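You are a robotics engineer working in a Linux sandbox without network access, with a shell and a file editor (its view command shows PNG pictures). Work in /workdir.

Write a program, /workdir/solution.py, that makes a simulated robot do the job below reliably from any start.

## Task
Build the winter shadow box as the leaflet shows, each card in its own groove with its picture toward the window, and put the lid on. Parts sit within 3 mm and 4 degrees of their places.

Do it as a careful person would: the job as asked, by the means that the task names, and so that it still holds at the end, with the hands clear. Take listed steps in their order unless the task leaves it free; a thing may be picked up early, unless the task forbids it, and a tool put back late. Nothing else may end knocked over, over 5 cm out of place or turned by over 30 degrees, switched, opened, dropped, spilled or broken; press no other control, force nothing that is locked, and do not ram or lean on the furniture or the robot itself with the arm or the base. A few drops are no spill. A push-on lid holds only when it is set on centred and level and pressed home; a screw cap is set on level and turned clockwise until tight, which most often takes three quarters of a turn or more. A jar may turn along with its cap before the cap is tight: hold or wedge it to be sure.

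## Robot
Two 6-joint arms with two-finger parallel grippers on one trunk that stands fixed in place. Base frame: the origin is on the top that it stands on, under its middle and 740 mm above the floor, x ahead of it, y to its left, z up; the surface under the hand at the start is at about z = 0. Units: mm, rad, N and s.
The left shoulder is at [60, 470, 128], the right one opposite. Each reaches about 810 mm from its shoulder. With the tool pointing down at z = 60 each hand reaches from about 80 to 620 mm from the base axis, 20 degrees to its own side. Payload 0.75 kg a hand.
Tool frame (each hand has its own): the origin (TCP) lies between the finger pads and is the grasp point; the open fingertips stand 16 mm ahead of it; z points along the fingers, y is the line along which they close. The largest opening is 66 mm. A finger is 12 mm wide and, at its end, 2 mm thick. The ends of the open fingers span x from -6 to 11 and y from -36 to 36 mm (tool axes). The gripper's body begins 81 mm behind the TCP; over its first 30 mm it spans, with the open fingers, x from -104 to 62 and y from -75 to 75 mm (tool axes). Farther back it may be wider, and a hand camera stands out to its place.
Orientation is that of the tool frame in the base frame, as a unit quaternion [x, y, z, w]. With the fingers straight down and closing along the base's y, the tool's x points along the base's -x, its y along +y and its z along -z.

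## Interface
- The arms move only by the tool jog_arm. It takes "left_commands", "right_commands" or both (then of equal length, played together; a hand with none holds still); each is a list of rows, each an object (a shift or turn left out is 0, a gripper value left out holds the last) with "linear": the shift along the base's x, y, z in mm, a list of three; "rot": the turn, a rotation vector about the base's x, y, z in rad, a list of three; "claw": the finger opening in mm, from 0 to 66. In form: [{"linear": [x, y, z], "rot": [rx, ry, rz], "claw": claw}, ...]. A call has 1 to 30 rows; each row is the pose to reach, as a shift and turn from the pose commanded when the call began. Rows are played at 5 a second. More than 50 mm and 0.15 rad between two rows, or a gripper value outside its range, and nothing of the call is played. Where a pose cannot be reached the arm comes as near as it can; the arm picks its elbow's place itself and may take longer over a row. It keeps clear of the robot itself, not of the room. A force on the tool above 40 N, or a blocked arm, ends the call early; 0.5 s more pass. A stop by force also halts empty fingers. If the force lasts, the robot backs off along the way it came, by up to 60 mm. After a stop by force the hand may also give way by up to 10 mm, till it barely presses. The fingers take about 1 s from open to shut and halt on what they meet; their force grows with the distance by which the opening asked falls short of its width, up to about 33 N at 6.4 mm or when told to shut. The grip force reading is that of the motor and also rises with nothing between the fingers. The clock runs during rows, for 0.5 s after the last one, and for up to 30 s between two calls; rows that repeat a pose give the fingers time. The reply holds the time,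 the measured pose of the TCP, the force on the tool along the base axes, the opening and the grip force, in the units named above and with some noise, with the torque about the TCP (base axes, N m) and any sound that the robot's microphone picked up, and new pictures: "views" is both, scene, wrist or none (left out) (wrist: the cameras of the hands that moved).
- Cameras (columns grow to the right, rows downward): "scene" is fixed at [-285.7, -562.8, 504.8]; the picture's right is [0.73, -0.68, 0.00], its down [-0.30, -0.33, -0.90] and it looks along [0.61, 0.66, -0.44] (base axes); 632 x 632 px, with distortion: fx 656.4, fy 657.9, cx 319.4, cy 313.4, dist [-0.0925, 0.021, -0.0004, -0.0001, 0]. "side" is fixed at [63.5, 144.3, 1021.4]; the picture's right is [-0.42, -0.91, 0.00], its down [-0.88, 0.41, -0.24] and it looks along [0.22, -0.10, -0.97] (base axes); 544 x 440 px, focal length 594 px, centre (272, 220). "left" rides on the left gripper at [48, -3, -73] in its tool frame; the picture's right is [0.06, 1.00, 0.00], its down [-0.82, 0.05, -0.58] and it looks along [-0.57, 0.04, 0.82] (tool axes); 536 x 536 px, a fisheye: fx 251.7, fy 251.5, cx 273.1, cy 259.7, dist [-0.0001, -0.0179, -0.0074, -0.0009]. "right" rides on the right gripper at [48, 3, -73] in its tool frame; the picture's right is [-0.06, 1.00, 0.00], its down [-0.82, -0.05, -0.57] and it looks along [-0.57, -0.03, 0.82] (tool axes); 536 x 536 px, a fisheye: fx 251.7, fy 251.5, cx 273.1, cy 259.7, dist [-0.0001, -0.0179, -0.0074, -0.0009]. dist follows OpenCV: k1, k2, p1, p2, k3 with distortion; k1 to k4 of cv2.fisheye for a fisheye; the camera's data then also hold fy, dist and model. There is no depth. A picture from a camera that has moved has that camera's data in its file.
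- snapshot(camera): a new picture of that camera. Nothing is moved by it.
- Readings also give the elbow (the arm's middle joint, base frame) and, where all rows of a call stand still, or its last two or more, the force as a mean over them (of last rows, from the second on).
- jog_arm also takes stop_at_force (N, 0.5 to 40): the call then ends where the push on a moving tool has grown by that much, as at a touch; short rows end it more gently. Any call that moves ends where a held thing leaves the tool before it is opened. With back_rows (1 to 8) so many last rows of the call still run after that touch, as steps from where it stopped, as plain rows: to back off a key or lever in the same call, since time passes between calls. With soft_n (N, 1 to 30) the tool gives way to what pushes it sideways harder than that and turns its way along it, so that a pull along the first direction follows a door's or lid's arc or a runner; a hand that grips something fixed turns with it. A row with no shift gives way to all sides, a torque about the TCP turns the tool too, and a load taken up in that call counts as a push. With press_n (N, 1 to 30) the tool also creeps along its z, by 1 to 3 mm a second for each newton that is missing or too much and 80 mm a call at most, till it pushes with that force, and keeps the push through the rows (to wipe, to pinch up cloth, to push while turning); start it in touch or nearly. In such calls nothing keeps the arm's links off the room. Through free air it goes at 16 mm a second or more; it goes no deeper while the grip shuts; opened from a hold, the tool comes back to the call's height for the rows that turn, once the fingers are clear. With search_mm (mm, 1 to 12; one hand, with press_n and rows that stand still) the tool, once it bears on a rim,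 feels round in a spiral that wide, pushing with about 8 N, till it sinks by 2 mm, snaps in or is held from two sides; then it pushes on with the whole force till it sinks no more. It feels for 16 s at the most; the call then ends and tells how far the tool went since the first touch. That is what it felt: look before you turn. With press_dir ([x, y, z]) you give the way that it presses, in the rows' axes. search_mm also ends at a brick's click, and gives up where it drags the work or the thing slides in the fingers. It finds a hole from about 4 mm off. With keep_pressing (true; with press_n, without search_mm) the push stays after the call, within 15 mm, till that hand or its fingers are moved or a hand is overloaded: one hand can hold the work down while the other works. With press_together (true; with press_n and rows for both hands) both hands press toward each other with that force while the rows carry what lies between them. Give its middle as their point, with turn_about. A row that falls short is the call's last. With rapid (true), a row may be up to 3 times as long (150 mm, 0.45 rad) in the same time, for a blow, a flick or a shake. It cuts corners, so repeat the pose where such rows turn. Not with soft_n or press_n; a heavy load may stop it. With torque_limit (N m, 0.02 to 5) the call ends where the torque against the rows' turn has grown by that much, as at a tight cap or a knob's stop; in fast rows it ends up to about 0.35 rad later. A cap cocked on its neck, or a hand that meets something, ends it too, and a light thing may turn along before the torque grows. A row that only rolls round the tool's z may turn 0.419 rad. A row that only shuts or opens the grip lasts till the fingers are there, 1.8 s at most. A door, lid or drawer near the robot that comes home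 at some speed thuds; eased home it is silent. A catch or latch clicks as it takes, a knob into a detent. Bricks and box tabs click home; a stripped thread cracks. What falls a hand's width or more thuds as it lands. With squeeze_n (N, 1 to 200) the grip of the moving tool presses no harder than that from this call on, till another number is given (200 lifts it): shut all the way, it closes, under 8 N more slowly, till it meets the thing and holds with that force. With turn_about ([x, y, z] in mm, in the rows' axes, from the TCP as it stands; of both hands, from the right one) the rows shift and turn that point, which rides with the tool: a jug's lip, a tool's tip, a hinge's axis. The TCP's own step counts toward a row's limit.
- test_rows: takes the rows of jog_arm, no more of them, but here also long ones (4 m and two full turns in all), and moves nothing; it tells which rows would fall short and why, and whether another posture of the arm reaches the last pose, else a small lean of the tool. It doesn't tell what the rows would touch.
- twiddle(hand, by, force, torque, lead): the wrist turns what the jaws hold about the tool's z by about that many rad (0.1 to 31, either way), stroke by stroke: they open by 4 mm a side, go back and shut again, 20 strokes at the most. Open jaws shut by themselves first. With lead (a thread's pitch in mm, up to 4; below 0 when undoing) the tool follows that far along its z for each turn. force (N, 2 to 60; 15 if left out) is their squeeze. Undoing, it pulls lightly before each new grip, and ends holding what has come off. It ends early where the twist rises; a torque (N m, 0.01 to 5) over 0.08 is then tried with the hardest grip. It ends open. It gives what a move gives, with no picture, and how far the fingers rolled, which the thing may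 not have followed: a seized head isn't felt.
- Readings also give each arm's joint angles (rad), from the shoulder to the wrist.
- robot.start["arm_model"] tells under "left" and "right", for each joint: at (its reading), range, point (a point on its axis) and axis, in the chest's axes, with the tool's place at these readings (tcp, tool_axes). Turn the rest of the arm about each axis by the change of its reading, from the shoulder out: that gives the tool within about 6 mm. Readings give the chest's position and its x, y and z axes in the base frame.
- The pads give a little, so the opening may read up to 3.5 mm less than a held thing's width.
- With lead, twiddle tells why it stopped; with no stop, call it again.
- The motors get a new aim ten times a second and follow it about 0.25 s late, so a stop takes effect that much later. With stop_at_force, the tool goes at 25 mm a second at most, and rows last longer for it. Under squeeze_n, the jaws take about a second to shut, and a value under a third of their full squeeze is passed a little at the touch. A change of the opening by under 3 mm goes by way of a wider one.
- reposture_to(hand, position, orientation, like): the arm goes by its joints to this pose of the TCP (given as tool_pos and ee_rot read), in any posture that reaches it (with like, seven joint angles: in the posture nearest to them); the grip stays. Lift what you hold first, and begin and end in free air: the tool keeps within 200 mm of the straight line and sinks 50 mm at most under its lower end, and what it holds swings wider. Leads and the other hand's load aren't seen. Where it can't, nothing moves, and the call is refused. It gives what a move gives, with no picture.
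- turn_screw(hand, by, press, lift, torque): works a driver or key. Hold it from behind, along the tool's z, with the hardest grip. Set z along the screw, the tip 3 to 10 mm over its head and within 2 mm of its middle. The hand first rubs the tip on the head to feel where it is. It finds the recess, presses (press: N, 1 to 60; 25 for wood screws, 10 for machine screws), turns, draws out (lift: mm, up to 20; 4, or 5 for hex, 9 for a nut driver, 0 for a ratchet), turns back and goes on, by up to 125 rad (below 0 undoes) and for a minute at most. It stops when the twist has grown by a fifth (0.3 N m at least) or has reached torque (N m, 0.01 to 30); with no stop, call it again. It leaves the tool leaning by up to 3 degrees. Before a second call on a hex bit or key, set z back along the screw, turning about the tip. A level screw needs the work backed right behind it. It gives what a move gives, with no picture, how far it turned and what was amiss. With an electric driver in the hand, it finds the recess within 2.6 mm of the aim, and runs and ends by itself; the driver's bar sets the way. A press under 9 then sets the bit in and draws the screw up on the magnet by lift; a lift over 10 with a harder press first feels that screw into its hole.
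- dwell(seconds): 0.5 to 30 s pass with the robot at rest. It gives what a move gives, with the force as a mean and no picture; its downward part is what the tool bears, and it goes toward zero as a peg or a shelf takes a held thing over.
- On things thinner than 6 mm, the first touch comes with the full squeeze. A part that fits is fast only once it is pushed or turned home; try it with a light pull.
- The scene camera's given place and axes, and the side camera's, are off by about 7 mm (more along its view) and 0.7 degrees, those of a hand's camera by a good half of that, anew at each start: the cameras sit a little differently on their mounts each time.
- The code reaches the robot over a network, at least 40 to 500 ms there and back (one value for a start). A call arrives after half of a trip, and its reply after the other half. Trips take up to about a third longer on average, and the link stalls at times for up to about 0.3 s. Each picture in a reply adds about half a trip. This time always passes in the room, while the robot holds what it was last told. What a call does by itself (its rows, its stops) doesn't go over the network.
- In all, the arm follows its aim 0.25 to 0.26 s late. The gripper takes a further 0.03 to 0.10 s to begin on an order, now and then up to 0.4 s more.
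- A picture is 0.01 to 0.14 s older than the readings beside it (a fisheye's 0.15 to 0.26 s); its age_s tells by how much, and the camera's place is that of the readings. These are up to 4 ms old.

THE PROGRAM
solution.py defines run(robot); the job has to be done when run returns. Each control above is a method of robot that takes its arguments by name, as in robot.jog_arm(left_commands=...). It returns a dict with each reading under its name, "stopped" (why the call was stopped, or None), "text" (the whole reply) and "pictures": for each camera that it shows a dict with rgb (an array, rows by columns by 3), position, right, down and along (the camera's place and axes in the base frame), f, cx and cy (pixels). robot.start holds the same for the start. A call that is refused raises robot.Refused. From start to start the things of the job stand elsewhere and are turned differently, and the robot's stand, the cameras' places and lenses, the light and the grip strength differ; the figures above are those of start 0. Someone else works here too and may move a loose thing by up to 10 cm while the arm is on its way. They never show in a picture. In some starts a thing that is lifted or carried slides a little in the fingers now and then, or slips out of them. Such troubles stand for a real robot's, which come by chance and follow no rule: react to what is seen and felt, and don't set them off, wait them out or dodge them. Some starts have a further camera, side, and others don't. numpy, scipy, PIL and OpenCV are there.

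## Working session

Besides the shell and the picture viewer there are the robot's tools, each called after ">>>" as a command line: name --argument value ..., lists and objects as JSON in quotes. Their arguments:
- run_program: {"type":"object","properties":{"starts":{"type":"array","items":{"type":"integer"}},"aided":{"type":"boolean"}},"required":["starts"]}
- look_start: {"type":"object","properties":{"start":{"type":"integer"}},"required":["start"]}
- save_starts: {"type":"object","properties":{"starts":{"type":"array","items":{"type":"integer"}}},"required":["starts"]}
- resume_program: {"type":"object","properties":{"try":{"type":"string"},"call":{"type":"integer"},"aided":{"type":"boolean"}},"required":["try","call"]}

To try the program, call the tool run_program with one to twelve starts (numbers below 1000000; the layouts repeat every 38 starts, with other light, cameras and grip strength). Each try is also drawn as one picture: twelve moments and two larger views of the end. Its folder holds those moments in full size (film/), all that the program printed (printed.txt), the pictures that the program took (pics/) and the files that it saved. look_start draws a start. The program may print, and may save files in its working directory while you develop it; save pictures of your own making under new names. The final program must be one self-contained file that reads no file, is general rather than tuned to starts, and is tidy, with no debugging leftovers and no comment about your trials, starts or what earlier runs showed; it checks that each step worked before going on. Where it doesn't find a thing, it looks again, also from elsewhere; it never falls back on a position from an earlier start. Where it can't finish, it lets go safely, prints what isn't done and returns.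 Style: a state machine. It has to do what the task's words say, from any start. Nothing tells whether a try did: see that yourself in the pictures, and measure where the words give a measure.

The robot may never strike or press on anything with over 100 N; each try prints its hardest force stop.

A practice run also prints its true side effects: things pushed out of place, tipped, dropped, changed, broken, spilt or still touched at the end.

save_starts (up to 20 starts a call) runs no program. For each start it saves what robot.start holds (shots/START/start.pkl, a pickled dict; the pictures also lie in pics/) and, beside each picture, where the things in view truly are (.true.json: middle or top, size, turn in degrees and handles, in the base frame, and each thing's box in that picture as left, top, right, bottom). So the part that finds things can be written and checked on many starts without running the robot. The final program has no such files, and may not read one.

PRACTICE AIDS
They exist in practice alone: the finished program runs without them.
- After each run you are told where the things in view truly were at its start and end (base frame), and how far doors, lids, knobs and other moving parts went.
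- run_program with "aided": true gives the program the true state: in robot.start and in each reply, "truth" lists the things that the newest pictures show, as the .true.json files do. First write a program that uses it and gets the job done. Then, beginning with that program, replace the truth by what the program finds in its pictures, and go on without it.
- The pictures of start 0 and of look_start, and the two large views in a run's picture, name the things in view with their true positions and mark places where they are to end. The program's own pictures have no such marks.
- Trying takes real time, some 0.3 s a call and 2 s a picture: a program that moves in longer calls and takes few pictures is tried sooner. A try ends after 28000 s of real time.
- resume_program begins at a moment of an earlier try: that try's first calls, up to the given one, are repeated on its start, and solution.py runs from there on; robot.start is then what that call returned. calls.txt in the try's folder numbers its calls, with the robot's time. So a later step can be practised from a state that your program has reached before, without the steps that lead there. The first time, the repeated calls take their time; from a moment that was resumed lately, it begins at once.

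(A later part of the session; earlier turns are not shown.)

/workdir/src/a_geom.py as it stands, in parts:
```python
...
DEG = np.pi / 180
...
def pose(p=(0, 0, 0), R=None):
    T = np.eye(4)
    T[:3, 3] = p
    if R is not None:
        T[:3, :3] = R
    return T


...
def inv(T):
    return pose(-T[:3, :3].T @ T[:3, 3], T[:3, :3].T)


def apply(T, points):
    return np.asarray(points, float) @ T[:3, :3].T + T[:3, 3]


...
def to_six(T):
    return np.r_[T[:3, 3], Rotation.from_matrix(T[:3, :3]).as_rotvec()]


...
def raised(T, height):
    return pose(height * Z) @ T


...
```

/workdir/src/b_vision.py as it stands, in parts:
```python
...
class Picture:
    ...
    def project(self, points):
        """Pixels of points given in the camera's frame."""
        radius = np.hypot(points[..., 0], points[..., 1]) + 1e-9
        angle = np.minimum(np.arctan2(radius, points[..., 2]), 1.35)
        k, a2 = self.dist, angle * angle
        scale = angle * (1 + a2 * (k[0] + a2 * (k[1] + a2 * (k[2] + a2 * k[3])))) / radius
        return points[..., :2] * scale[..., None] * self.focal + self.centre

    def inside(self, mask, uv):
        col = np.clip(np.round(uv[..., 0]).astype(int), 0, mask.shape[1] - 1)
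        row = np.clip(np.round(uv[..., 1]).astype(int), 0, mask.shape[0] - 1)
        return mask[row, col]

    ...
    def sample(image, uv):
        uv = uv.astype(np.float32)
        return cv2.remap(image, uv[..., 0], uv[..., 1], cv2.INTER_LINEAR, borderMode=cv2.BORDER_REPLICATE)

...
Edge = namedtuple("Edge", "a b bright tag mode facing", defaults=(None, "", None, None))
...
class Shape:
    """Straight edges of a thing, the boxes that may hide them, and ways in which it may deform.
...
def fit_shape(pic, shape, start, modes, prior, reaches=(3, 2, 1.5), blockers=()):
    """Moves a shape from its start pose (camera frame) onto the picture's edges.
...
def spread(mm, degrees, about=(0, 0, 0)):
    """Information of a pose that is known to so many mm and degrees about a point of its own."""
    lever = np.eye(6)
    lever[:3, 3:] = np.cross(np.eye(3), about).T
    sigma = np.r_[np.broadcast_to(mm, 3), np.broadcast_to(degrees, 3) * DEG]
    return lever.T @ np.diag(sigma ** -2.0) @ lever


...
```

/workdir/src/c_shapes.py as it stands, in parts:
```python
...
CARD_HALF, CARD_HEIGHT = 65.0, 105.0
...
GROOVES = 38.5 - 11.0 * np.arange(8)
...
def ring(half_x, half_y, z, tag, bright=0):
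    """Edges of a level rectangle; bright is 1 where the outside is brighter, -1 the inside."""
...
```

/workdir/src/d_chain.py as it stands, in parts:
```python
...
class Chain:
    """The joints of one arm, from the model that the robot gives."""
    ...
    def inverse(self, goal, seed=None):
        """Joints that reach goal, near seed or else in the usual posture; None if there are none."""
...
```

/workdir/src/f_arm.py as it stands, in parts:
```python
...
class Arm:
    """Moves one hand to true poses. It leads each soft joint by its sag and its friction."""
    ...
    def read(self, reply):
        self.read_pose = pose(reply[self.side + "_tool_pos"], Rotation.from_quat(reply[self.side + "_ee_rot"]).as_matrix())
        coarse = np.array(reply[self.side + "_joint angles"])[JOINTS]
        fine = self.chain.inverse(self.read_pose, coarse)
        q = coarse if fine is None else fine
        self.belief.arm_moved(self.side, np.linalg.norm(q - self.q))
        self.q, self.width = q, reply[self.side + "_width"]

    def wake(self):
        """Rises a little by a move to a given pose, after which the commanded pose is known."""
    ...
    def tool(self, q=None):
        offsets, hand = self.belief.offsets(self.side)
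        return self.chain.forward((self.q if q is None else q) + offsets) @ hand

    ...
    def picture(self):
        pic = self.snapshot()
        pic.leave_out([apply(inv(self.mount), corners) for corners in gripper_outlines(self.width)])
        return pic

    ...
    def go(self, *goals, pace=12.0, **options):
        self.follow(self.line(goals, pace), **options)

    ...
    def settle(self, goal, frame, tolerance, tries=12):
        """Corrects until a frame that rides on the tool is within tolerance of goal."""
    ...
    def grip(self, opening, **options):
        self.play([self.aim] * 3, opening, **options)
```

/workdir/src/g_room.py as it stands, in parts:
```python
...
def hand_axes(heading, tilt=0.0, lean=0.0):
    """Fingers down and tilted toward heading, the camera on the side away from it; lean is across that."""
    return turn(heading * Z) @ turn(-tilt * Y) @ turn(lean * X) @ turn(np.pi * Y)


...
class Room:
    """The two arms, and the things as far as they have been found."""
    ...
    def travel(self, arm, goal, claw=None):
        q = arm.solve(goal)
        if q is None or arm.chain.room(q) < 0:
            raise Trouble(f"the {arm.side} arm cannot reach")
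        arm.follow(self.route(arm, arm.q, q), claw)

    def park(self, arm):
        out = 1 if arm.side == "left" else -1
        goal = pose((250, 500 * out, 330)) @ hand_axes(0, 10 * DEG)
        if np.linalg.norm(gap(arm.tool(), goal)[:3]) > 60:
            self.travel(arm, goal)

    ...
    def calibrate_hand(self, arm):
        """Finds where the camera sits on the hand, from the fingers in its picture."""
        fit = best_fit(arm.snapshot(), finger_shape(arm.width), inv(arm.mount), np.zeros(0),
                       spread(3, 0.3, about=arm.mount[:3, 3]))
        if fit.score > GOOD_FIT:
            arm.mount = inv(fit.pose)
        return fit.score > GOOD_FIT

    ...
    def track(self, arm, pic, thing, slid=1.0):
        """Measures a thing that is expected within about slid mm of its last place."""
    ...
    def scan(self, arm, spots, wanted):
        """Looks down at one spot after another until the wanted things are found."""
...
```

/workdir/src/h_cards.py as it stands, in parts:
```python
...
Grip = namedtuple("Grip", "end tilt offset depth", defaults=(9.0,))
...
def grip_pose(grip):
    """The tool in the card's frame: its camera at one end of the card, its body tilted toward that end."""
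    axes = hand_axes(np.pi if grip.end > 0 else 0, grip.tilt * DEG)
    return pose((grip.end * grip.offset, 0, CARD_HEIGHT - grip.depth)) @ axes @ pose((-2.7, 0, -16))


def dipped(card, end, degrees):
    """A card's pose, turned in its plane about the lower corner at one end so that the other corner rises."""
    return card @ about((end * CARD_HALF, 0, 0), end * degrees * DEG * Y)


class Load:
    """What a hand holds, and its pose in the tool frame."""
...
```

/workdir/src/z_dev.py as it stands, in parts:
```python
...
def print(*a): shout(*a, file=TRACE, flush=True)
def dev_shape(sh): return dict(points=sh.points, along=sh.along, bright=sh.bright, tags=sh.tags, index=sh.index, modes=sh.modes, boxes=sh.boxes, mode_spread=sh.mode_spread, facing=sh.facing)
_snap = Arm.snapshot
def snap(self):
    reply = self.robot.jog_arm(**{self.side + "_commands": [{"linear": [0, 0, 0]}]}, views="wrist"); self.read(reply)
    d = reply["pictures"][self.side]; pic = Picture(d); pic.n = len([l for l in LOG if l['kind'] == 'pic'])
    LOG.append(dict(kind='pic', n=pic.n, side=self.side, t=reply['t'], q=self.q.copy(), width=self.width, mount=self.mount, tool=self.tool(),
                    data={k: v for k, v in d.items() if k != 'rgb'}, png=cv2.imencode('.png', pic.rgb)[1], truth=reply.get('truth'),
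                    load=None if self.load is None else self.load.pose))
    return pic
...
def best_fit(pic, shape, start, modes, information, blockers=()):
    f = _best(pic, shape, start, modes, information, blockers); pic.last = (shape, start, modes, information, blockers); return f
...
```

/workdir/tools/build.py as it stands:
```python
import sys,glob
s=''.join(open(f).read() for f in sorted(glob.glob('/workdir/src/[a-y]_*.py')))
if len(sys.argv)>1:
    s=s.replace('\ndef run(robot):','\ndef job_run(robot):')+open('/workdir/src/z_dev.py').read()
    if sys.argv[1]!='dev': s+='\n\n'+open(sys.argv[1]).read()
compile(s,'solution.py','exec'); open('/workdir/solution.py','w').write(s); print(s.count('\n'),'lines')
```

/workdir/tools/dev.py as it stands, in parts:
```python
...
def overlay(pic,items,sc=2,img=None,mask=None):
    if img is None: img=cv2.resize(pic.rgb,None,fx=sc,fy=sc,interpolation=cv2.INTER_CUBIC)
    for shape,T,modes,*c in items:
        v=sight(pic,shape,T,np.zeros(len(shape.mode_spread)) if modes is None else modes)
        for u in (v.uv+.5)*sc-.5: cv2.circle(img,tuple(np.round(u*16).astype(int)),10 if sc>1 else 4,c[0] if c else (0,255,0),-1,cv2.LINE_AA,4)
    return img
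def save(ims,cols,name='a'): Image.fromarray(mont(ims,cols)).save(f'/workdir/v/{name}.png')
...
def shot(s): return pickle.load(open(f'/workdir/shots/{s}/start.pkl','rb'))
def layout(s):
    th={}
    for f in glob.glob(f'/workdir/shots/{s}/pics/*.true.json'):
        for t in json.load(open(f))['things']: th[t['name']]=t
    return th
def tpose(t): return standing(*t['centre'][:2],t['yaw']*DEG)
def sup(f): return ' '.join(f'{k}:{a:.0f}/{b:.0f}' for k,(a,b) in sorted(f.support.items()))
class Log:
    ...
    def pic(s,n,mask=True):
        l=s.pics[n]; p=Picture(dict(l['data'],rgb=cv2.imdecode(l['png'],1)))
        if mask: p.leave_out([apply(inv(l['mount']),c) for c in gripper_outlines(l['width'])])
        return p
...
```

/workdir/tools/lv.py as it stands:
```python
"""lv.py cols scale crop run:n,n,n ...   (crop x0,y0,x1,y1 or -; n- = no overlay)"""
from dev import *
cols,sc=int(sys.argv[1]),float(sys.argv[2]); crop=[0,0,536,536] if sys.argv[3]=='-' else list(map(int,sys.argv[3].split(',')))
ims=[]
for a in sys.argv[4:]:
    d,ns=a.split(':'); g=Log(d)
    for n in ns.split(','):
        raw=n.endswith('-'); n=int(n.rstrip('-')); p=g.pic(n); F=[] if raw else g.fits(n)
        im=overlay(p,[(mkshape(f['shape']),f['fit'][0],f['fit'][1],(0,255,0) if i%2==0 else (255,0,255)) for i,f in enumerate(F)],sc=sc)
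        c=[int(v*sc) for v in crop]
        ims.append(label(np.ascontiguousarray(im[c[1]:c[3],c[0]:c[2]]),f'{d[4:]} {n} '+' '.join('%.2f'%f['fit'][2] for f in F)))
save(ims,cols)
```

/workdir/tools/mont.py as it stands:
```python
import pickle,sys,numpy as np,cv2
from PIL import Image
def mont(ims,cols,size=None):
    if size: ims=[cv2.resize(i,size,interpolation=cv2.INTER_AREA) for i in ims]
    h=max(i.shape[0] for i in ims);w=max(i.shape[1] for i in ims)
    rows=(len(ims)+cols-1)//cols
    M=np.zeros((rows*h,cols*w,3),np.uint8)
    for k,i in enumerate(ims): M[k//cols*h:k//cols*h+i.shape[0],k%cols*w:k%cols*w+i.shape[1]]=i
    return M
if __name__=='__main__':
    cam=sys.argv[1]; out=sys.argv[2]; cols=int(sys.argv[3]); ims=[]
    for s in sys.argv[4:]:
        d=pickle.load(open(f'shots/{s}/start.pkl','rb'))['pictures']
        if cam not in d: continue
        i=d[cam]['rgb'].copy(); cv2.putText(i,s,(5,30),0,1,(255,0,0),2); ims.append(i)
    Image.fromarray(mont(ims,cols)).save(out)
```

```bash
cd /workdir/tools; cat > hand1.py <<'E'
PAD = np.array([2.7, 0, 12.0])

def card_shape(end):
    """What a camera near the card's plane, beyond one end, sees of it."""
    x, top = end * CARD_HALF, CARD_HEIGHT
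    edges = [Edge((-x, s, top), (x, s, top), None, "top") for s in (-1, 1)]
    edges += [Edge((x, s, 0), (x, s, top), None, "side") for s in (-1, 1)]
    return Shape(edges, spacing=1.5)

def strip_evidence(pic, mount, held, end, moves):
    """For each move of a card in its plane (along x, along z, turn), how well the picture shows its thin edge there."""
    corners = apply(held, [(end * CARD_HALF, 0, 0), (end * CARD_HALF, 0, CARD_HEIGHT), (-end * CARD_HALF, 0, CARD_HEIGHT)])
    flat = lambda p: p[..., 2] + 1j * p[..., 0]
    eye = flat(mount[:3, 3])
    foot, near, far = (((flat(corners) - flat(PAD))[:, None] * np.exp(1j * moves[:, 2]) + flat(PAD) + moves[:, 1] + 1j * moves[:, 0]) - eye)[..., None]
    pixel = 1 / pic.focal[0]
    angle = np.angle(flat(corners) - eye)
    total = 0
    for a, b, first, count, way in ((near, foot, None, 50, 1), (far, near, angle[1] - 40 * pixel, 70, 1), (near, far, angle[2] + 42 * pixel, 75, -1)):
        if first is None: 
            first = np.angle(near) + pixel; count = int((angle[0]-angle[1])/pixel) + 35
        rays = np.exp(1j * (first + way * pixel * np.arange(count))) * np.ones((len(moves), 1))
        hit = eye + rays * np.clip((a.conj() * b).imag / (rays.conj() * (b - a)).imag, 50, 260)
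        cover = np.clip(way * (np.angle(b) - np.angle(rays)) / pixel + 0.5, 0, 1)
        normal = held[:3, 1]
        y = held[1, 3] - ((hit.imag - held[0, 3]) * normal[0] + (hit.real - held[2, 3]) * normal[2]) / normal[1]
        aside = 1 + 2.2 * pixel * np.abs(hit - eye)
        uv = [pic.project(apply(inv(mount), np.dstack([hit.imag, y + s * aside, hit.real]))) for s in (0, -1, 1)]
        mid, left, right = (pic.sample(pic.log, u) for u in uv)
        free = pic.inside(pic.free, uv[0])
        back = (left + right) / 2
        bleed = (2 * ndtr(-1 / (1.15 * pixel * np.abs(hit - eye))))[..., None]
        own = (mid - bleed * back) / (1 - bleed)
        lead = (cover * free * (np.arange(count) >= 1) * np.exp(-np.arange(count) / (3 if b is foot else 10)))[..., None] + 1e-9
        colour = (own * lead).sum(1, keepdims=True) / lead.sum(1, keepdims=True)
        size = lambda d: np.sqrt(0.35 * d.mean(-1) ** 2 + 3 * d.var(-1))
        off = size(mid - (1 - bleed) * colour - bleed * back)
        contrast = np.minimum(np.minimum(size(mid - back), np.maximum(size(mid-left), size(mid-right))), 0.16)
        total = total + (np.clip((contrast - off) / 0.05, -1, 1) * cover * free).sum(1)
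    return total
E
cat > hand1t.py <<'E'
from dev import *
from scipy.special import ndtr
exec(open('hand1.py').read())
g=Log(sys.argv[1]); rng=np.random.default_rng(0)
mv=np.array(np.meshgrid(np.arange(-2,2.1,1),np.arange(-6,6.1,1),np.arange(-6,6.1,.33)*DEG)).reshape(3,-1).T
for n in map(int,sys.argv[2].split(',')):
    l=g.pics[n]; p=g.pic(n); e=np.sign(l['load'][0,0]); t=time.time()
    s=strip_evidence(p,l['mount'],l['load'],e,mv); s0=s[np.abs(mv).sum(1).argmin()]
    w=s-.5*((mv/[1,4,4*DEG])**2).sum(1); b=w.argmax()
    far=np.abs((mv-mv[b])/[9,2.5,1.5*DEG]).max(1)>1
    print(n,mv[b]*[1,1,57],'best %.0f nominal %.0f rival %.0f'%(s[b],s0,s[far][w[far].argmax()]),mv[far][w[far].argmax()]*[1,1,57],'%.1fs'%(time.time()-t))
E
python3 hand1t.py 009_start1 18,19,20,21,22,26,27,28,29,30,35,36,37,43,44,45,51,52,53,59,60,61,62,67,68,69,70
```

```text
18 [-1.    0.   -0.06] best 96 nominal 90 rival 93 [-1.    3.   -0.39] 0.2s
19 [ 0.   -2.    0.93] best 100 nominal 96 rival 95 [-1.    1.   -0.06] 0.2s
20 [ 0.   -3.    0.27] best 99 nominal 95 rival 97 [ 0.   -6.    0.27] 0.2s
21 [ 0.   -1.    0.27] best 96 nominal 95 rival 95 [-1.    2.   -0.72] 0.2s
22 [-2.    6.   -4.98] best 80 nominal 70 rival 78 [-1.    5.   -3.34] 0.2s
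26 [ 0.    3.   -1.37] best 94 nominal 90 rival 93 [-2.    2.    0.27] 0.2s
27 [ 1.    3.   -1.37] best 95 nominal 91 rival 93 [-1.    1.    0.27] 0.2s
28 [ 0.    2.   -0.39] best 95 nominal 93 rival 94 [ 1.    4.   -2.03] 0.2s
29 [ 0.    2.   -0.39] best 95 nominal 93 rival 94 [ 1.    4.   -2.03] 0.2s
30 [-1.    2.   -4.66] best 70 nominal 58 rival 71 [-1.    5.   -4.98] 0.2s
35 [ 1.    0.   -0.72] best 98 nominal 98 rival 97 [-1.   -1.    0.93] 0.2s
36 [ 0.    1.   -0.39] best 97 nominal 97 rival 95 [-1.   -1.    1.25] 0.2s
37 [ 0.    0.   -0.06] best 97 nominal 97 rival 96 [ 1.   2.  -1.7] 0.2s
43 [ 1.    0.   -0.06] best 97 nominal 94 rival 95 [ 0.    3.   -0.39] 0.2s
44 [0.   1.   0.27] best 97 nominal 94 rival 95 [-1.   -1.    1.91] 0.2s
45 [0.  0.  0.6] best 97 nominal 95 rival 95 [ 0.    3.   -0.06] 0.2s
51 [ 0.    0.   -0.39] best 98 nominal 97 rival 96 [-1.   -2.    1.25] 0.2s
52 [ 0.   -1.   -0.06] best 98 nominal 98 rival 97 [ 1.   1.  -1.7] 0.2s
53 [ 0.   -1.    0.27] best 98 nominal 98 rival 97 [ 1.    1.   -1.37] 0.2s
59 [0.   0.   0.27] best 97 nominal 96 rival 96 [-1.   -3.    1.58] 0.2s
60 [ 0.    1.   -0.06] best 96 nominal 95 rival 94 [ 1.   3.  -1.7] 0.2s
61 [ 0.    2.   -0.39] best 96 nominal 95 rival 95 [ 0.   -1.    0.93] 0.2s
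62 [-1.    5.   -4.66] best 80 nominal 70 rival 78 [-1.    3.   -2.03] 0.2s
67 [ 0.   -1.    1.25] best 94 nominal 89 rival 92 [-1.    2.   -0.06] 0.2s
68 [-1.    0.    0.93] best 97 nominal 93 rival 96 [-2.   -2.    2.57] 0.2s
69 [-1.    0.    0.93] best 97 nominal 94 rival 95 [-1.   -3.    1.91] 0.2s
70 [ 2.    2.   -0.39] best 78 nominal 68 rival 77 [-1.    6.   -3.34] 0.2s
```

```bash
cd /workdir/tools; cat > hand2t.py <<'E'
from dev import *
from scipy.special import ndtr
exec(open('hand1.py').read())
def card_shape(end,eye):
    x, top = end * CARD_HALF, CARD_HEIGHT
    edges = [Edge((-x, s, top), (x, s, top), None, "top", None, -s*Y+.004*Z) for s in (-1, 1)]
    edges = [Edge((-x, s, top), (x, s, top), None, "top") for s in (-1, 1)]
    edges += [Edge((x, s, 0), (x, s, top), None, "side") for s in (-1, 1)]
    return Shape(edges, spacing=1.5)
for d,ns in (('009_start1',(19,20,21,27,28,29,35,36,37,43,44,45,51,52,53,59,60,61,67,68,69)),('009_start3',(18,19,20,26,27,28,34,35,36))):
  g=Log(d); print(g.pics[ns[0]]['mount'][:3,3])
  for n in ns:
    l=g.pics[n]; p=g.pic(n); e=np.sign(l['load'][0,0]); T=inv(l['mount'])@l['load']
    pad=apply(inv(l['load']),PAD)
    f=fit_shape(p,card_shape(e,0),T,np.zeros(0),(T,spread((.1,.3,.1),(.3,.05,.3),about=pad)),reaches=(2,1.5))
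    dl=apply(l['mount']@f.pose,[(e*65,0,0),(e*65,0,105),(-e*65,0,105),(-e*65,0,0)])[:,1]
    print(n,'%.2f'%f.score,dl,sup(f))
E
python3 hand2t.py
```

```text
[ 45.9   -1.98 -79.7 ]
19 0.52 [-0.04  0.06  0.59  0.5 ] side:8/11 top:57/104
20 0.48 [0.29 0.37 0.1  0.02] side:6/11 top:53/104
21 0.48 [0.3  0.36 0.14 0.09] side:6/11 top:55/104
27 0.63 [-0.07 -0.05  0.09  0.07] side:6/11 top:71/102
28 0.67 [-0.29 -0.37  0.14  0.22] side:5/11 top:77/103
29 0.68 [-0.27 -0.39  0.19  0.32] side:5/11 top:78/103
35 0.58 [0.09 0.03 0.08 0.14] side:5/11 top:67/103
36 0.60 [-0.35 -0.2   0.19  0.03] side:5/11 top:69/102
37 0.57 [-0.38 -0.26  0.24  0.12] side:5/11 top:65/102
43 0.69 [ 0.11 -0.03  0.1   0.24] side:8/11 top:77/102
44 0.62 [-0.03  0.1   0.07 -0.06] side:5/11 top:71/103
45 0.61 [-0.01  0.13  0.02 -0.12] side:5/11 top:70/103
51 0.41 [0.16 0.13 0.6  0.64] side:5/11 top:46/105
52 0.48 [ 0.32  0.47 -0.01 -0.15] side:6/11 top:55/104
53 0.50 [ 0.3   0.3  -0.05 -0.05] side:6/11 top:57/104
59 0.52 [-0.06  0.01  0.13  0.05] side:7/11 top:58/103
60 0.54 [-0.16 -0.3   0.15  0.29] side:5/11 top:61/103
61 0.54 [ 0.13  0.23 -0.07 -0.17] side:3/11 top:64/103
67 0.53 [0.25 0.04 0.18 0.39] side:8/11 top:58/103
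68 0.64 [-0.41 -0.37  0.15  0.1 ] side:5/11 top:74/103
69 0.65 [-0.43 -0.45  0.19  0.21] side:5/11 top:76/104
[ 46.24  -6.56 -73.21]
18 0.51 [-0.26  0.15  0.52  0.11] side:7/15 top:55/95
19 0.52 [-0.12  0.04  0.58  0.42] side:7/15 top:56/95
20 0.52 [-0.1   0.08  0.56  0.38] side:7/15 top:55/95
26 0.62 [-0.05 -0.18 -0.27 -0.14] side:6/15 top:66/91
27 0.54 [ 0.12  0.18 -0.66 -0.72] side:5/15 top:56/88
28 0.66 [-0.1  -0.18 -0.47 -0.39] side:6/15 top:70/90
34 0.58 [-0.15 -0.2  -0.32 -0.27] side:4/15 top:63/91
35 0.62 [-0.2  -0.26 -0.94 -0.88] side:3/15 top:65/84
36 0.64 [-0.16 -0.25 -0.98 -0.89] side:3/14 top:66/83
```

```bash
cd /workdir/tools; cat > g5.py <<'E'
from dev import *
st=shot(0); C={h:Chain(st['arm_model'][h],pose((0,0,128))) for h in('left','right')}
def room(h,T):
    q=C[h].inverse(T); return -1 if q is None else C[h].room(q)
def staged(h,card,G,e): return max(room(h,dipped(card,e,a)@G) for a in(4,15,25))
ORDER='foil sky mountain forest village snowman tree arch'.split()
OPT=[(0,32),(10,25),(20,20),(-10,50),(20,45),(30,45),(35,20),(45,30),(55,30)]
M=.07
for s in range(38):
    th=layout(s); W=tpose(th['shadow box case']); out=[]
    for k,n in enumerate(ORDER):
        c=th[n+' card']; A=raised(tpose(c),8); B=W@pose((0,GROOVES[k],22)); res=None
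        put={};pick={}
        for t,o in OPT:
            for h in C:
                for e in(1,-1):
                    G=grip_pose(Grip(e,t,o)); key=(h,e,t,o)
                    put[key]=min(room(h,B@G),room(h,dipped(raised(B,120),e,4)@G),staged(h,raised(B,132),G,e))
                    pick[key]=min(room(h,A@G),room(h,raised(A,25)@G),staged(h,raised(A,135),G,e))
            ok=[k_ for k_ in put if min(put[k_],pick[k_])>M]
            if ok: break
        if ok: res='%s%+d/%d/%d'%(ok[0][0][0],*ok[0][1:])
        else:
            f=lambda D:' '.join(sorted({'%s%+d'%(k_[0][0],k_[1]) for k_ in D if D[k_]>M}))
            res=f'HO[{f(pick)} > {f(put)}]'
        out.append(res)
    if any(o[0]=='H' or int(o.split('/')[1])>30 for o in out): print(s,th['shadow box case']['centre'][:2],th['shadow box case']['yaw'],th['forest card']['centre'][:2],th['forest card']['yaw'],' '.join(f'{n[:3]}:{o}' for n,o in zip(ORDER,out) if o[0]=='H' or o.split('/')[1]!='0'))
E
python3 g5.py
```

```text
0 [263.0, 97.0] 82.0 [364.0, -89.0] -90.0 sky:l-1/10/25 for:HO[l-1 r+1 > l+1 l-1 r-1] tre:HO[l-1 r+1 r-1 > l+1 l-1 r-1]
8 [211.0, 98.0] 106.0 [292.0, -90.0] -86.0 sky:r-1/10/25 for:HO[l-1 r+1 r-1 > l+1 r-1] sno:HO[l-1 r+1 r-1 > l+1 r-1] tre:HO[l-1 r+1 r-1 > l+1 l-1 r-1]
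14 [380.0, 144.0] 130.0 [393.0, -37.0] -90.0 sky:HO[l-1 r+1 > l+1] for:HO[l-1 r+1 > l+1] sno:HO[l-1 r+1 > l+1] tre:HO[l-1 r+1 > l+1]
18 [359.0, 134.0] 100.0 [386.0, -45.0] -90.0 for:HO[l-1 r+1 > l+1 l-1 r-1] sno:l-1/-10/50 tre:HO[l-1 r+1 > l+1 l-1 r-1]
25 [267.0, 175.0] 176.0 [477.0, -47.0] -99.0 sky:l-1/20/20 for:HO[l-1 r+1 > l+1 l-1] tre:l-1/20/45
32 [332.0, 91.0] -171.0 [330.0, -89.0] -89.0 sky:r+1/30/45 for:r+1/45/30 tre:l-1/10/25
36 [258.0, 79.0] -179.0 [448.0, -65.0] -74.0 sky:r+1/30/45 for:r+1/45/30 sno:l-1/20/20 tre:l-1/20/20
```

```bash
cd /workdir; python3 - <<'E'
p='src/z_dev.py'; s=open(p).read()
s=s.replace("load=None if self.load is None else self.load.pose))","load=None if self.load is None else self.load.pose, tools={k: (a.tool(), a.width) for k, a in ARMS.items()}))")
s=s.replace("_snap = Arm.snapshot","ARMS = {}\n_init = Arm.__init__\ndef init(self, robot, side, belief): _init(self, robot, side, belief); ARMS[side] = self\nArm.__init__ = init\n_snap = Arm.snapshot")
open(p,'w').write(s)
E
cat > exp/lid.py <<'E'
def experiment(robot):
    room = Room(robot); L, R = room.arms['left'], room.arms['right']
    for a in (L, R): a.wake(); print(room.calibrate_hand(a))
    room.park(R)
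    room.scan(L, [(280, 180), (280, 360), (280, 0), (170, 200), (400, 200), (170, 0), (400, 0)], [room.case, *room.racks])
    room.park(L)
    room.scan(R, [(280, -190), (280, -60), (170, -200), (400, -200)], [room.lid])
    lid = room.lid
    G = min((pose((0, 0, 17)) @ hand_axes(h * np.pi / 2) @ pose((-2.7, 0, -16)) for h in range(4)), key=lambda G: -R.room(lid.pose @ G))
    room.travel(R, raised(lid.pose, 60) @ G, claw=42); room.track(R, R.picture(), lid)
    R.go(raised(lid.pose, 25) @ G); room.track(R, R.picture(), lid)
    R.go(lid.pose @ G, pace=6); R.settle(lid.pose, inv(G), (1, 1, 1, 1, 1, 1)); R.picture()
    R.grip(0); print('width', R.width); R.load = Load(inv(G), ((-74, -53, 0), (74, 53, 14))); R.picture()
    R.go(raised(R.tool(), 60)); R.picture()
    R.go(raised(R.tool(), 130))
    room.travel(R, pose((280, -40, 270)) @ hand_axes(np.pi / 2, 75 * DEG)); R.picture()
    for p, h, t in (((300, 130, 260), -np.pi / 2, 85), ((330, 110, 340), -np.pi / 2, 55), ((210, 90, 250), -np.pi / 2 + .6, 85)):
        room.travel(L, pose(p) @ hand_axes(h, t * DEG)); L.picture()
    room.park(L)
    room.travel(R, pose((330, -100, 300)) @ hand_axes(0, 0 * DEG)); R.picture()
    for p, h, t in (((330, 60, 260), -np.pi / 2, 85), ((330, 60, 380), -np.pi / 2, 85)):
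        room.travel(L, pose(p) @ hand_axes(h, t * DEG)); L.picture()
    room.travel(R, pose((330, -100, 300)) @ hand_axes(np.pi / 2, 0 * DEG)); L.picture()
    room.travel(L, pose((330, 60, 260)) @ hand_axes(-np.pi / 2, 85 * DEG)); L.picture()
    room.park(L)
    room.travel(R, raised(lid.pose, 150) @ G); R.go(raised(lid.pose, 10) @ G); R.go(raised(lid.pose, -1) @ G, pace=3); R.grip(42); R.load = None; R.go(raised(R.tool(), 80))
E
python3 tools/build.py exp/lid.py
```

```text
1165 lines
```

>>> run_program --starts '[1]' --aided true

```text
start 1: the program ran to its end; ended at 168 s after 63 calls; force stops 0; side effects: none; picture: runs/013_start1/film.png
truly, at the start (base frame, mm): shadow box case middle [293.0, 112.0, 67.0], turned 172.0 degrees; foil card middle [232.0, 294.0, 61.0], turned -80.0 degrees; sky card middle [210.0, -74.0, 61.0], turned -96.0 degrees; mountain card middle [113.0, 273.0, 61.0], turned -80.0 degrees; forest card middle [289.0, -82.0, 61.0], turned -96.0 degrees; village card middle [192.0, 287.0, 61.0], turned -80.0 degrees; snowman card middle [170.0, -70.0, 61.0], turned -96.0 degrees; tree card middle [250.0, -78.0, 61.0], turned -96.0 degrees; arch card middle [153.0, 280.0, 61.0], turned -80.0 degrees; shadow box lid middle [338.0, -264.0, 17.0], turned 90.0 degrees; slotted rack middle [228.0, -76.0, 10.0], turned -96.0 degrees; leaflet middle [565.0, 126.0, 131.0], turned -86.0 degrees; slotted rack middle [174.0, 284.0, 10.0], turned -80.0 degrees; lock bar middle [337.0, -374.0, 10.0], turned -90.0 degrees; letter u block middle [222.0, -381.0, 12.0], turned -93.0 degrees; letter e block middle [376.0, -442.0, 12.0], turned -87.0 degrees
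truly, at the end (base frame, mm): shadow box case middle [293.0, 112.0, 67.0], turned 172.0 degrees; foil card middle [232.0, 294.0, 61.0], turned -80.0 degrees; sky card middle [210.0, -74.0, 61.0], turned -96.0 degrees; mountain card middle [113.0, 273.0, 61.0], turned -80.0 degrees; forest card middle [289.0, -82.0, 61.0], turned -96.0 degrees; village card middle [192.0, 287.0, 61.0], turned -80.0 degrees; snowman card middle [170.0, -70.0, 61.0], turned -96.0 degrees; tree card middle [250.0, -78.0, 61.0], turned -96.0 degrees; arch card middle [153.0, 280.0, 61.0], turned -80.0 degrees; shadow box lid middle [339.0, -264.0, 17.0], turned 90.0 degrees; lock bar middle [337.0, -374.0, 10.0], turned -90.0 degrees; letter u block middle [222.0, -381.0, 12.0], turned -93.0 degrees; letter e block middle [376.0, -442.0, 12.0], turned -87.0 degrees; spacing block middle [297.0, -443.0, 9.0], turned -95.0 degrees; letter r block middle [222.0, -443.0, 12.0], turned -97.0 degrees; slotted rack middle [228.0, -76.0, 10.0], turned -96.0 degrees
cpu 10 pics 26 moves 34
```

```bash
cd /workdir; tail -n 8 runs/013_start1/trace.txt | cut -c1-150; cd tools; python3 -c "
from dev import *
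g=Log('013_start1'); print([(n,l['side'][0]) for n,l in g.pics.items()])"
```

```text
  pic6 l rack 0.76 miss [-0.1   0.76  0.17 -0.73 -0.19 -0.05] sur 1 at [174.6 284.9  -0.2] 99.8 [ 1.9  1.6  2.4 -1. ]
  pic8 l rack 0.73 miss [-1.48  1.14 -0.69 -0.57 -0.74 -0.  ] sur 1 at [231.2 -72.8  -0.7] -96.2 [ 4.5  1.7  0.3 -0.8]
  pic9 l rack 0.72 miss [ 1.64  0.75  1.02 -0.18  0.66 -0.1 ] sur 4 at [232.2 -73.6  -0.4] -96.0 [ 4.9  2.3 -0.1 -0.4]
  pic10 r lid 0.86 miss [-1.68 -1.2  -5.87  2.02 -2.82  0.05] sur 2 at [ 336.9 -270.4   -0.6] 90.1 
  pic11 r lid 0.86 miss [ 0.72 -0.05 -0.67  0.33 -0.34 -0.15] sur 1 at [ 339.4 -269.2   -0.5] 90.1 
  pic12 r lid 0.82 miss [-1.56 -0.32 -0.39  0.06 -0.26 -0.11] sur 1 at [ 339.  -270.8   -0.5] 90.0 
  pic13 r lid 0.81 miss [ 0.19 -0.27  0.03  0.05 -0.02 -0.08] sur 1 at [ 339.4 -270.4   -0.6] 89.8 
width 21.6
[(0, 'l'), (1, 'r'), (2, 'l'), (3, 'l'), (4, 'l'), (5, 'l'), (6, 'l'), (7, 'l'), (8, 'l'), (9, 'l'), (10, 'r'), (11, 'r'), (12, 'r'), (13, 'r'), (14, 'r'), (15, 'r'), (16, 'r'), (17, 'r'), (18, 'l'), (19, 'l'), (20, 'l'), (21, 'r'), (22, 'l'), (23, 'l'), (24, 'l'), (25, 'l')]
```

```bash
cd /workdir/tools; python3 lv.py 3 1.0 0,0,536,400 013_start1:13,15-,16-,18-,19-,20-,23-,24-,25-
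```

```text
(no output)
```

View /workdir/v/a.png

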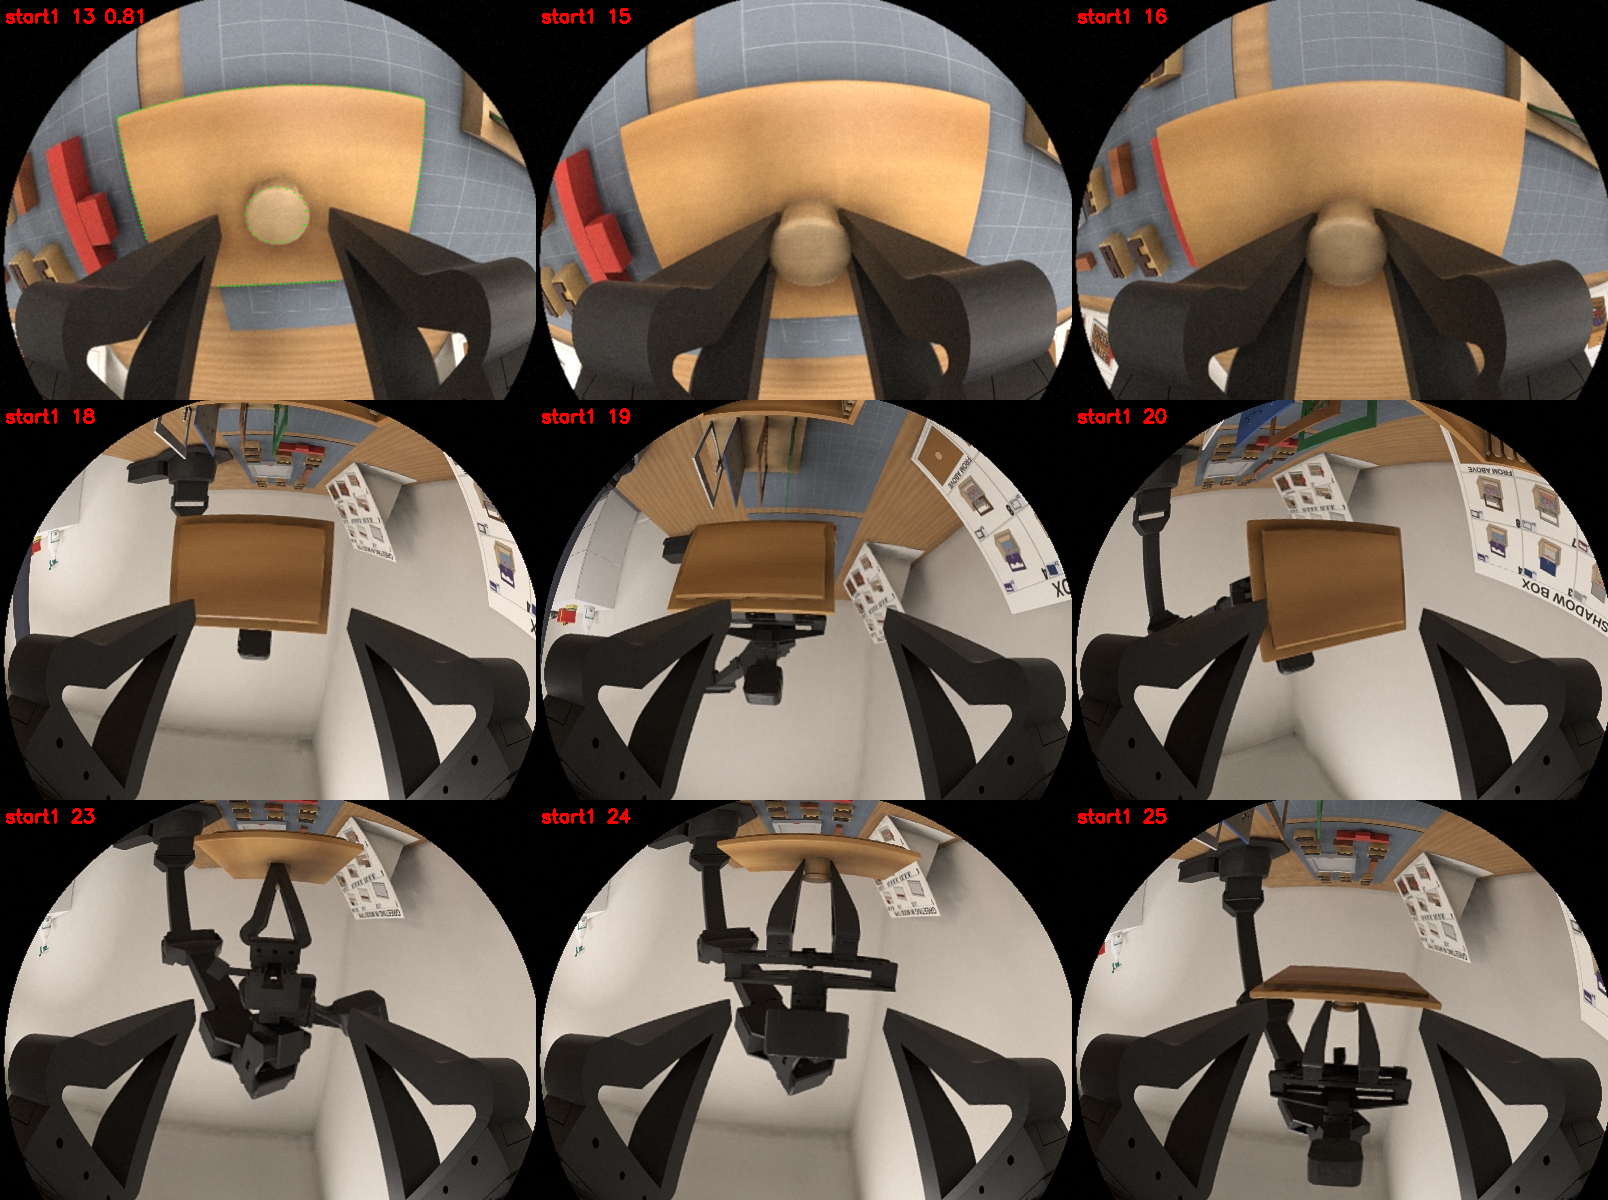

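```bash
cd /workdir/tools; cat > l1.py <<'E'
from dev import *
g=Log('013_start1'); Gl=g.pics[17]['load']
def shape(px,py,zp,z0=0):
    return Shape(ring(74,53,14,'t')+ring(74,53,zp,'p')+ring(px,py,z0,'u')+ring(px,py,zp,'v'),[((-74,-53,zp),(74,53,14)),((-px,-py,z0),(px,py,zp))],spacing=2)
ims=[]
for n,crop in ((18,(160,100,350,245)),(20,(160,110,350,270)),(25,(165,150,380,225)),(19,(115,110,305,225))):
    l=g.pics[n]; p=g.pic(n); T=inv(l['tool']@l['mount'])@l['tools']['right'][0]@Gl
    sh=shape(64.5,43,6)
    f=best_fit(p,sh,T,np.zeros(0),spread(4,2)); print(n,f.score,sup(f),to_six(inv(T)@f.pose)*[1,1,1,57,57,57])
    im=overlay(p,[(sh,f.pose,None)],sc=4); c=[4*v for v in crop]; ims.append(np.ascontiguousarray(im[c[1]:c[3],c[0]:c[2]]))
save(ims,2)
E
python3 l1.py
```

```text
18 0.74585434945498 p:122/160 u:112/144 [-0.07 -1.08 -3.59 -1.67 -0.09 -0.32]
20 0.6766237894727175 p:139/163 t:4/26 u:97/147 v:12/26 [ 1.35  1.38 -2.9   0.22 -2.66  0.44]
25 0.6299695239378034 p:74/89 t:3/49 u:80/111 v:39/54 [-1.67 -8.83  1.85  0.46  0.13  1.05]
19 0.6589038447136594 p:88/141 t:27/33 u:95/139 v:31/42 [ 2.18  1.8  -3.29  2.23 -0.19 -0.67]
```

View /workdir/v/a.png

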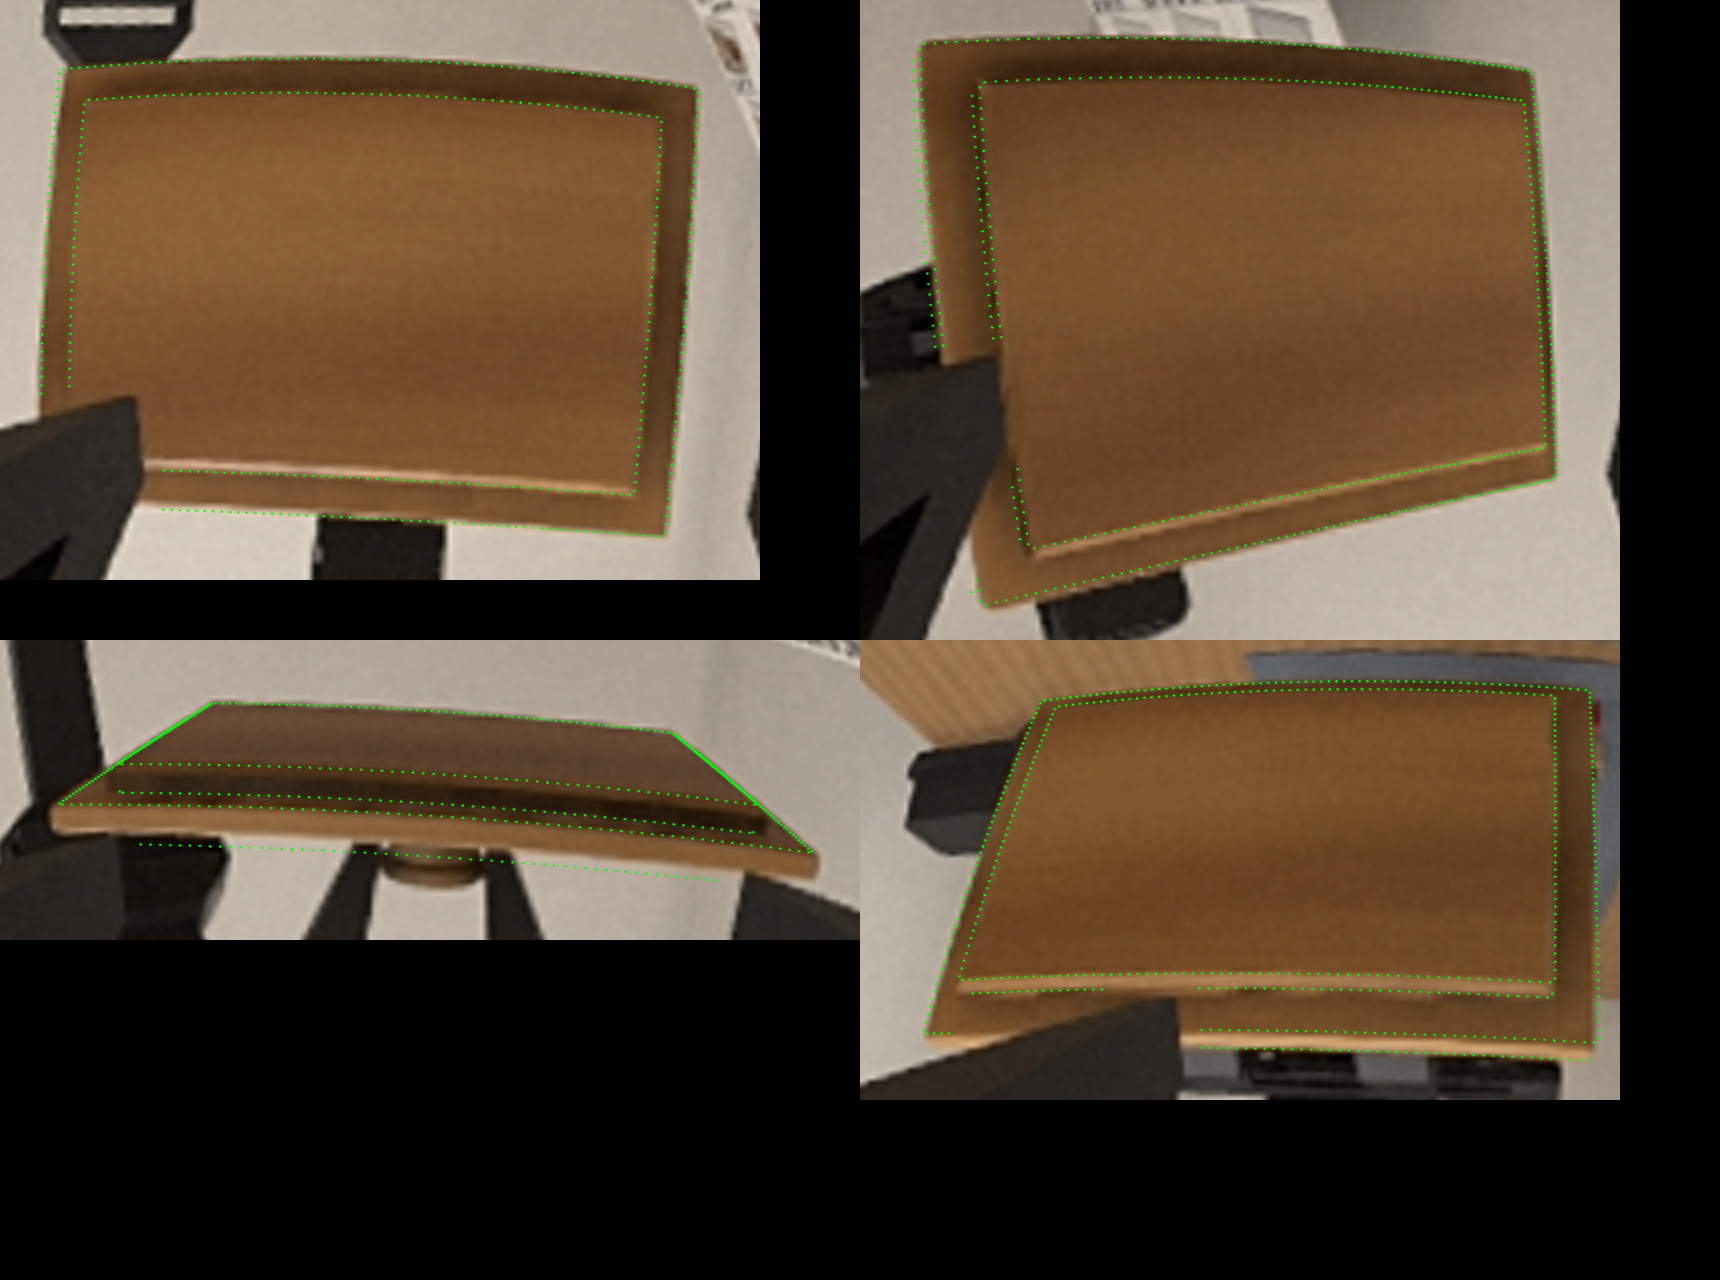

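```bash
cd /workdir/tools; cat > l2.py <<'E'
from dev import *
g=Log('013_start1'); ims=[]
for n,crop in ((25,(168,160,238,215)),(25,(305,165,375,220)),(19,(118,170,188,225)),(19,(235,170,305,225)),(20,(168,215,238,270)),(20,(168,112,238,167))):
    p=g.pic(n); im=p.rgb[crop[1]:crop[3],crop[0]:crop[2]].astype(np.float32)
    im=np.clip((im/255)**.8*330,0,255).astype(np.uint8)
    ims.append(cv2.resize(im,None,fx=7,fy=7,interpolation=cv2.INTER_CUBIC))
save(ims,3)
E
python3 l2.py
```

```text
(no output)
```

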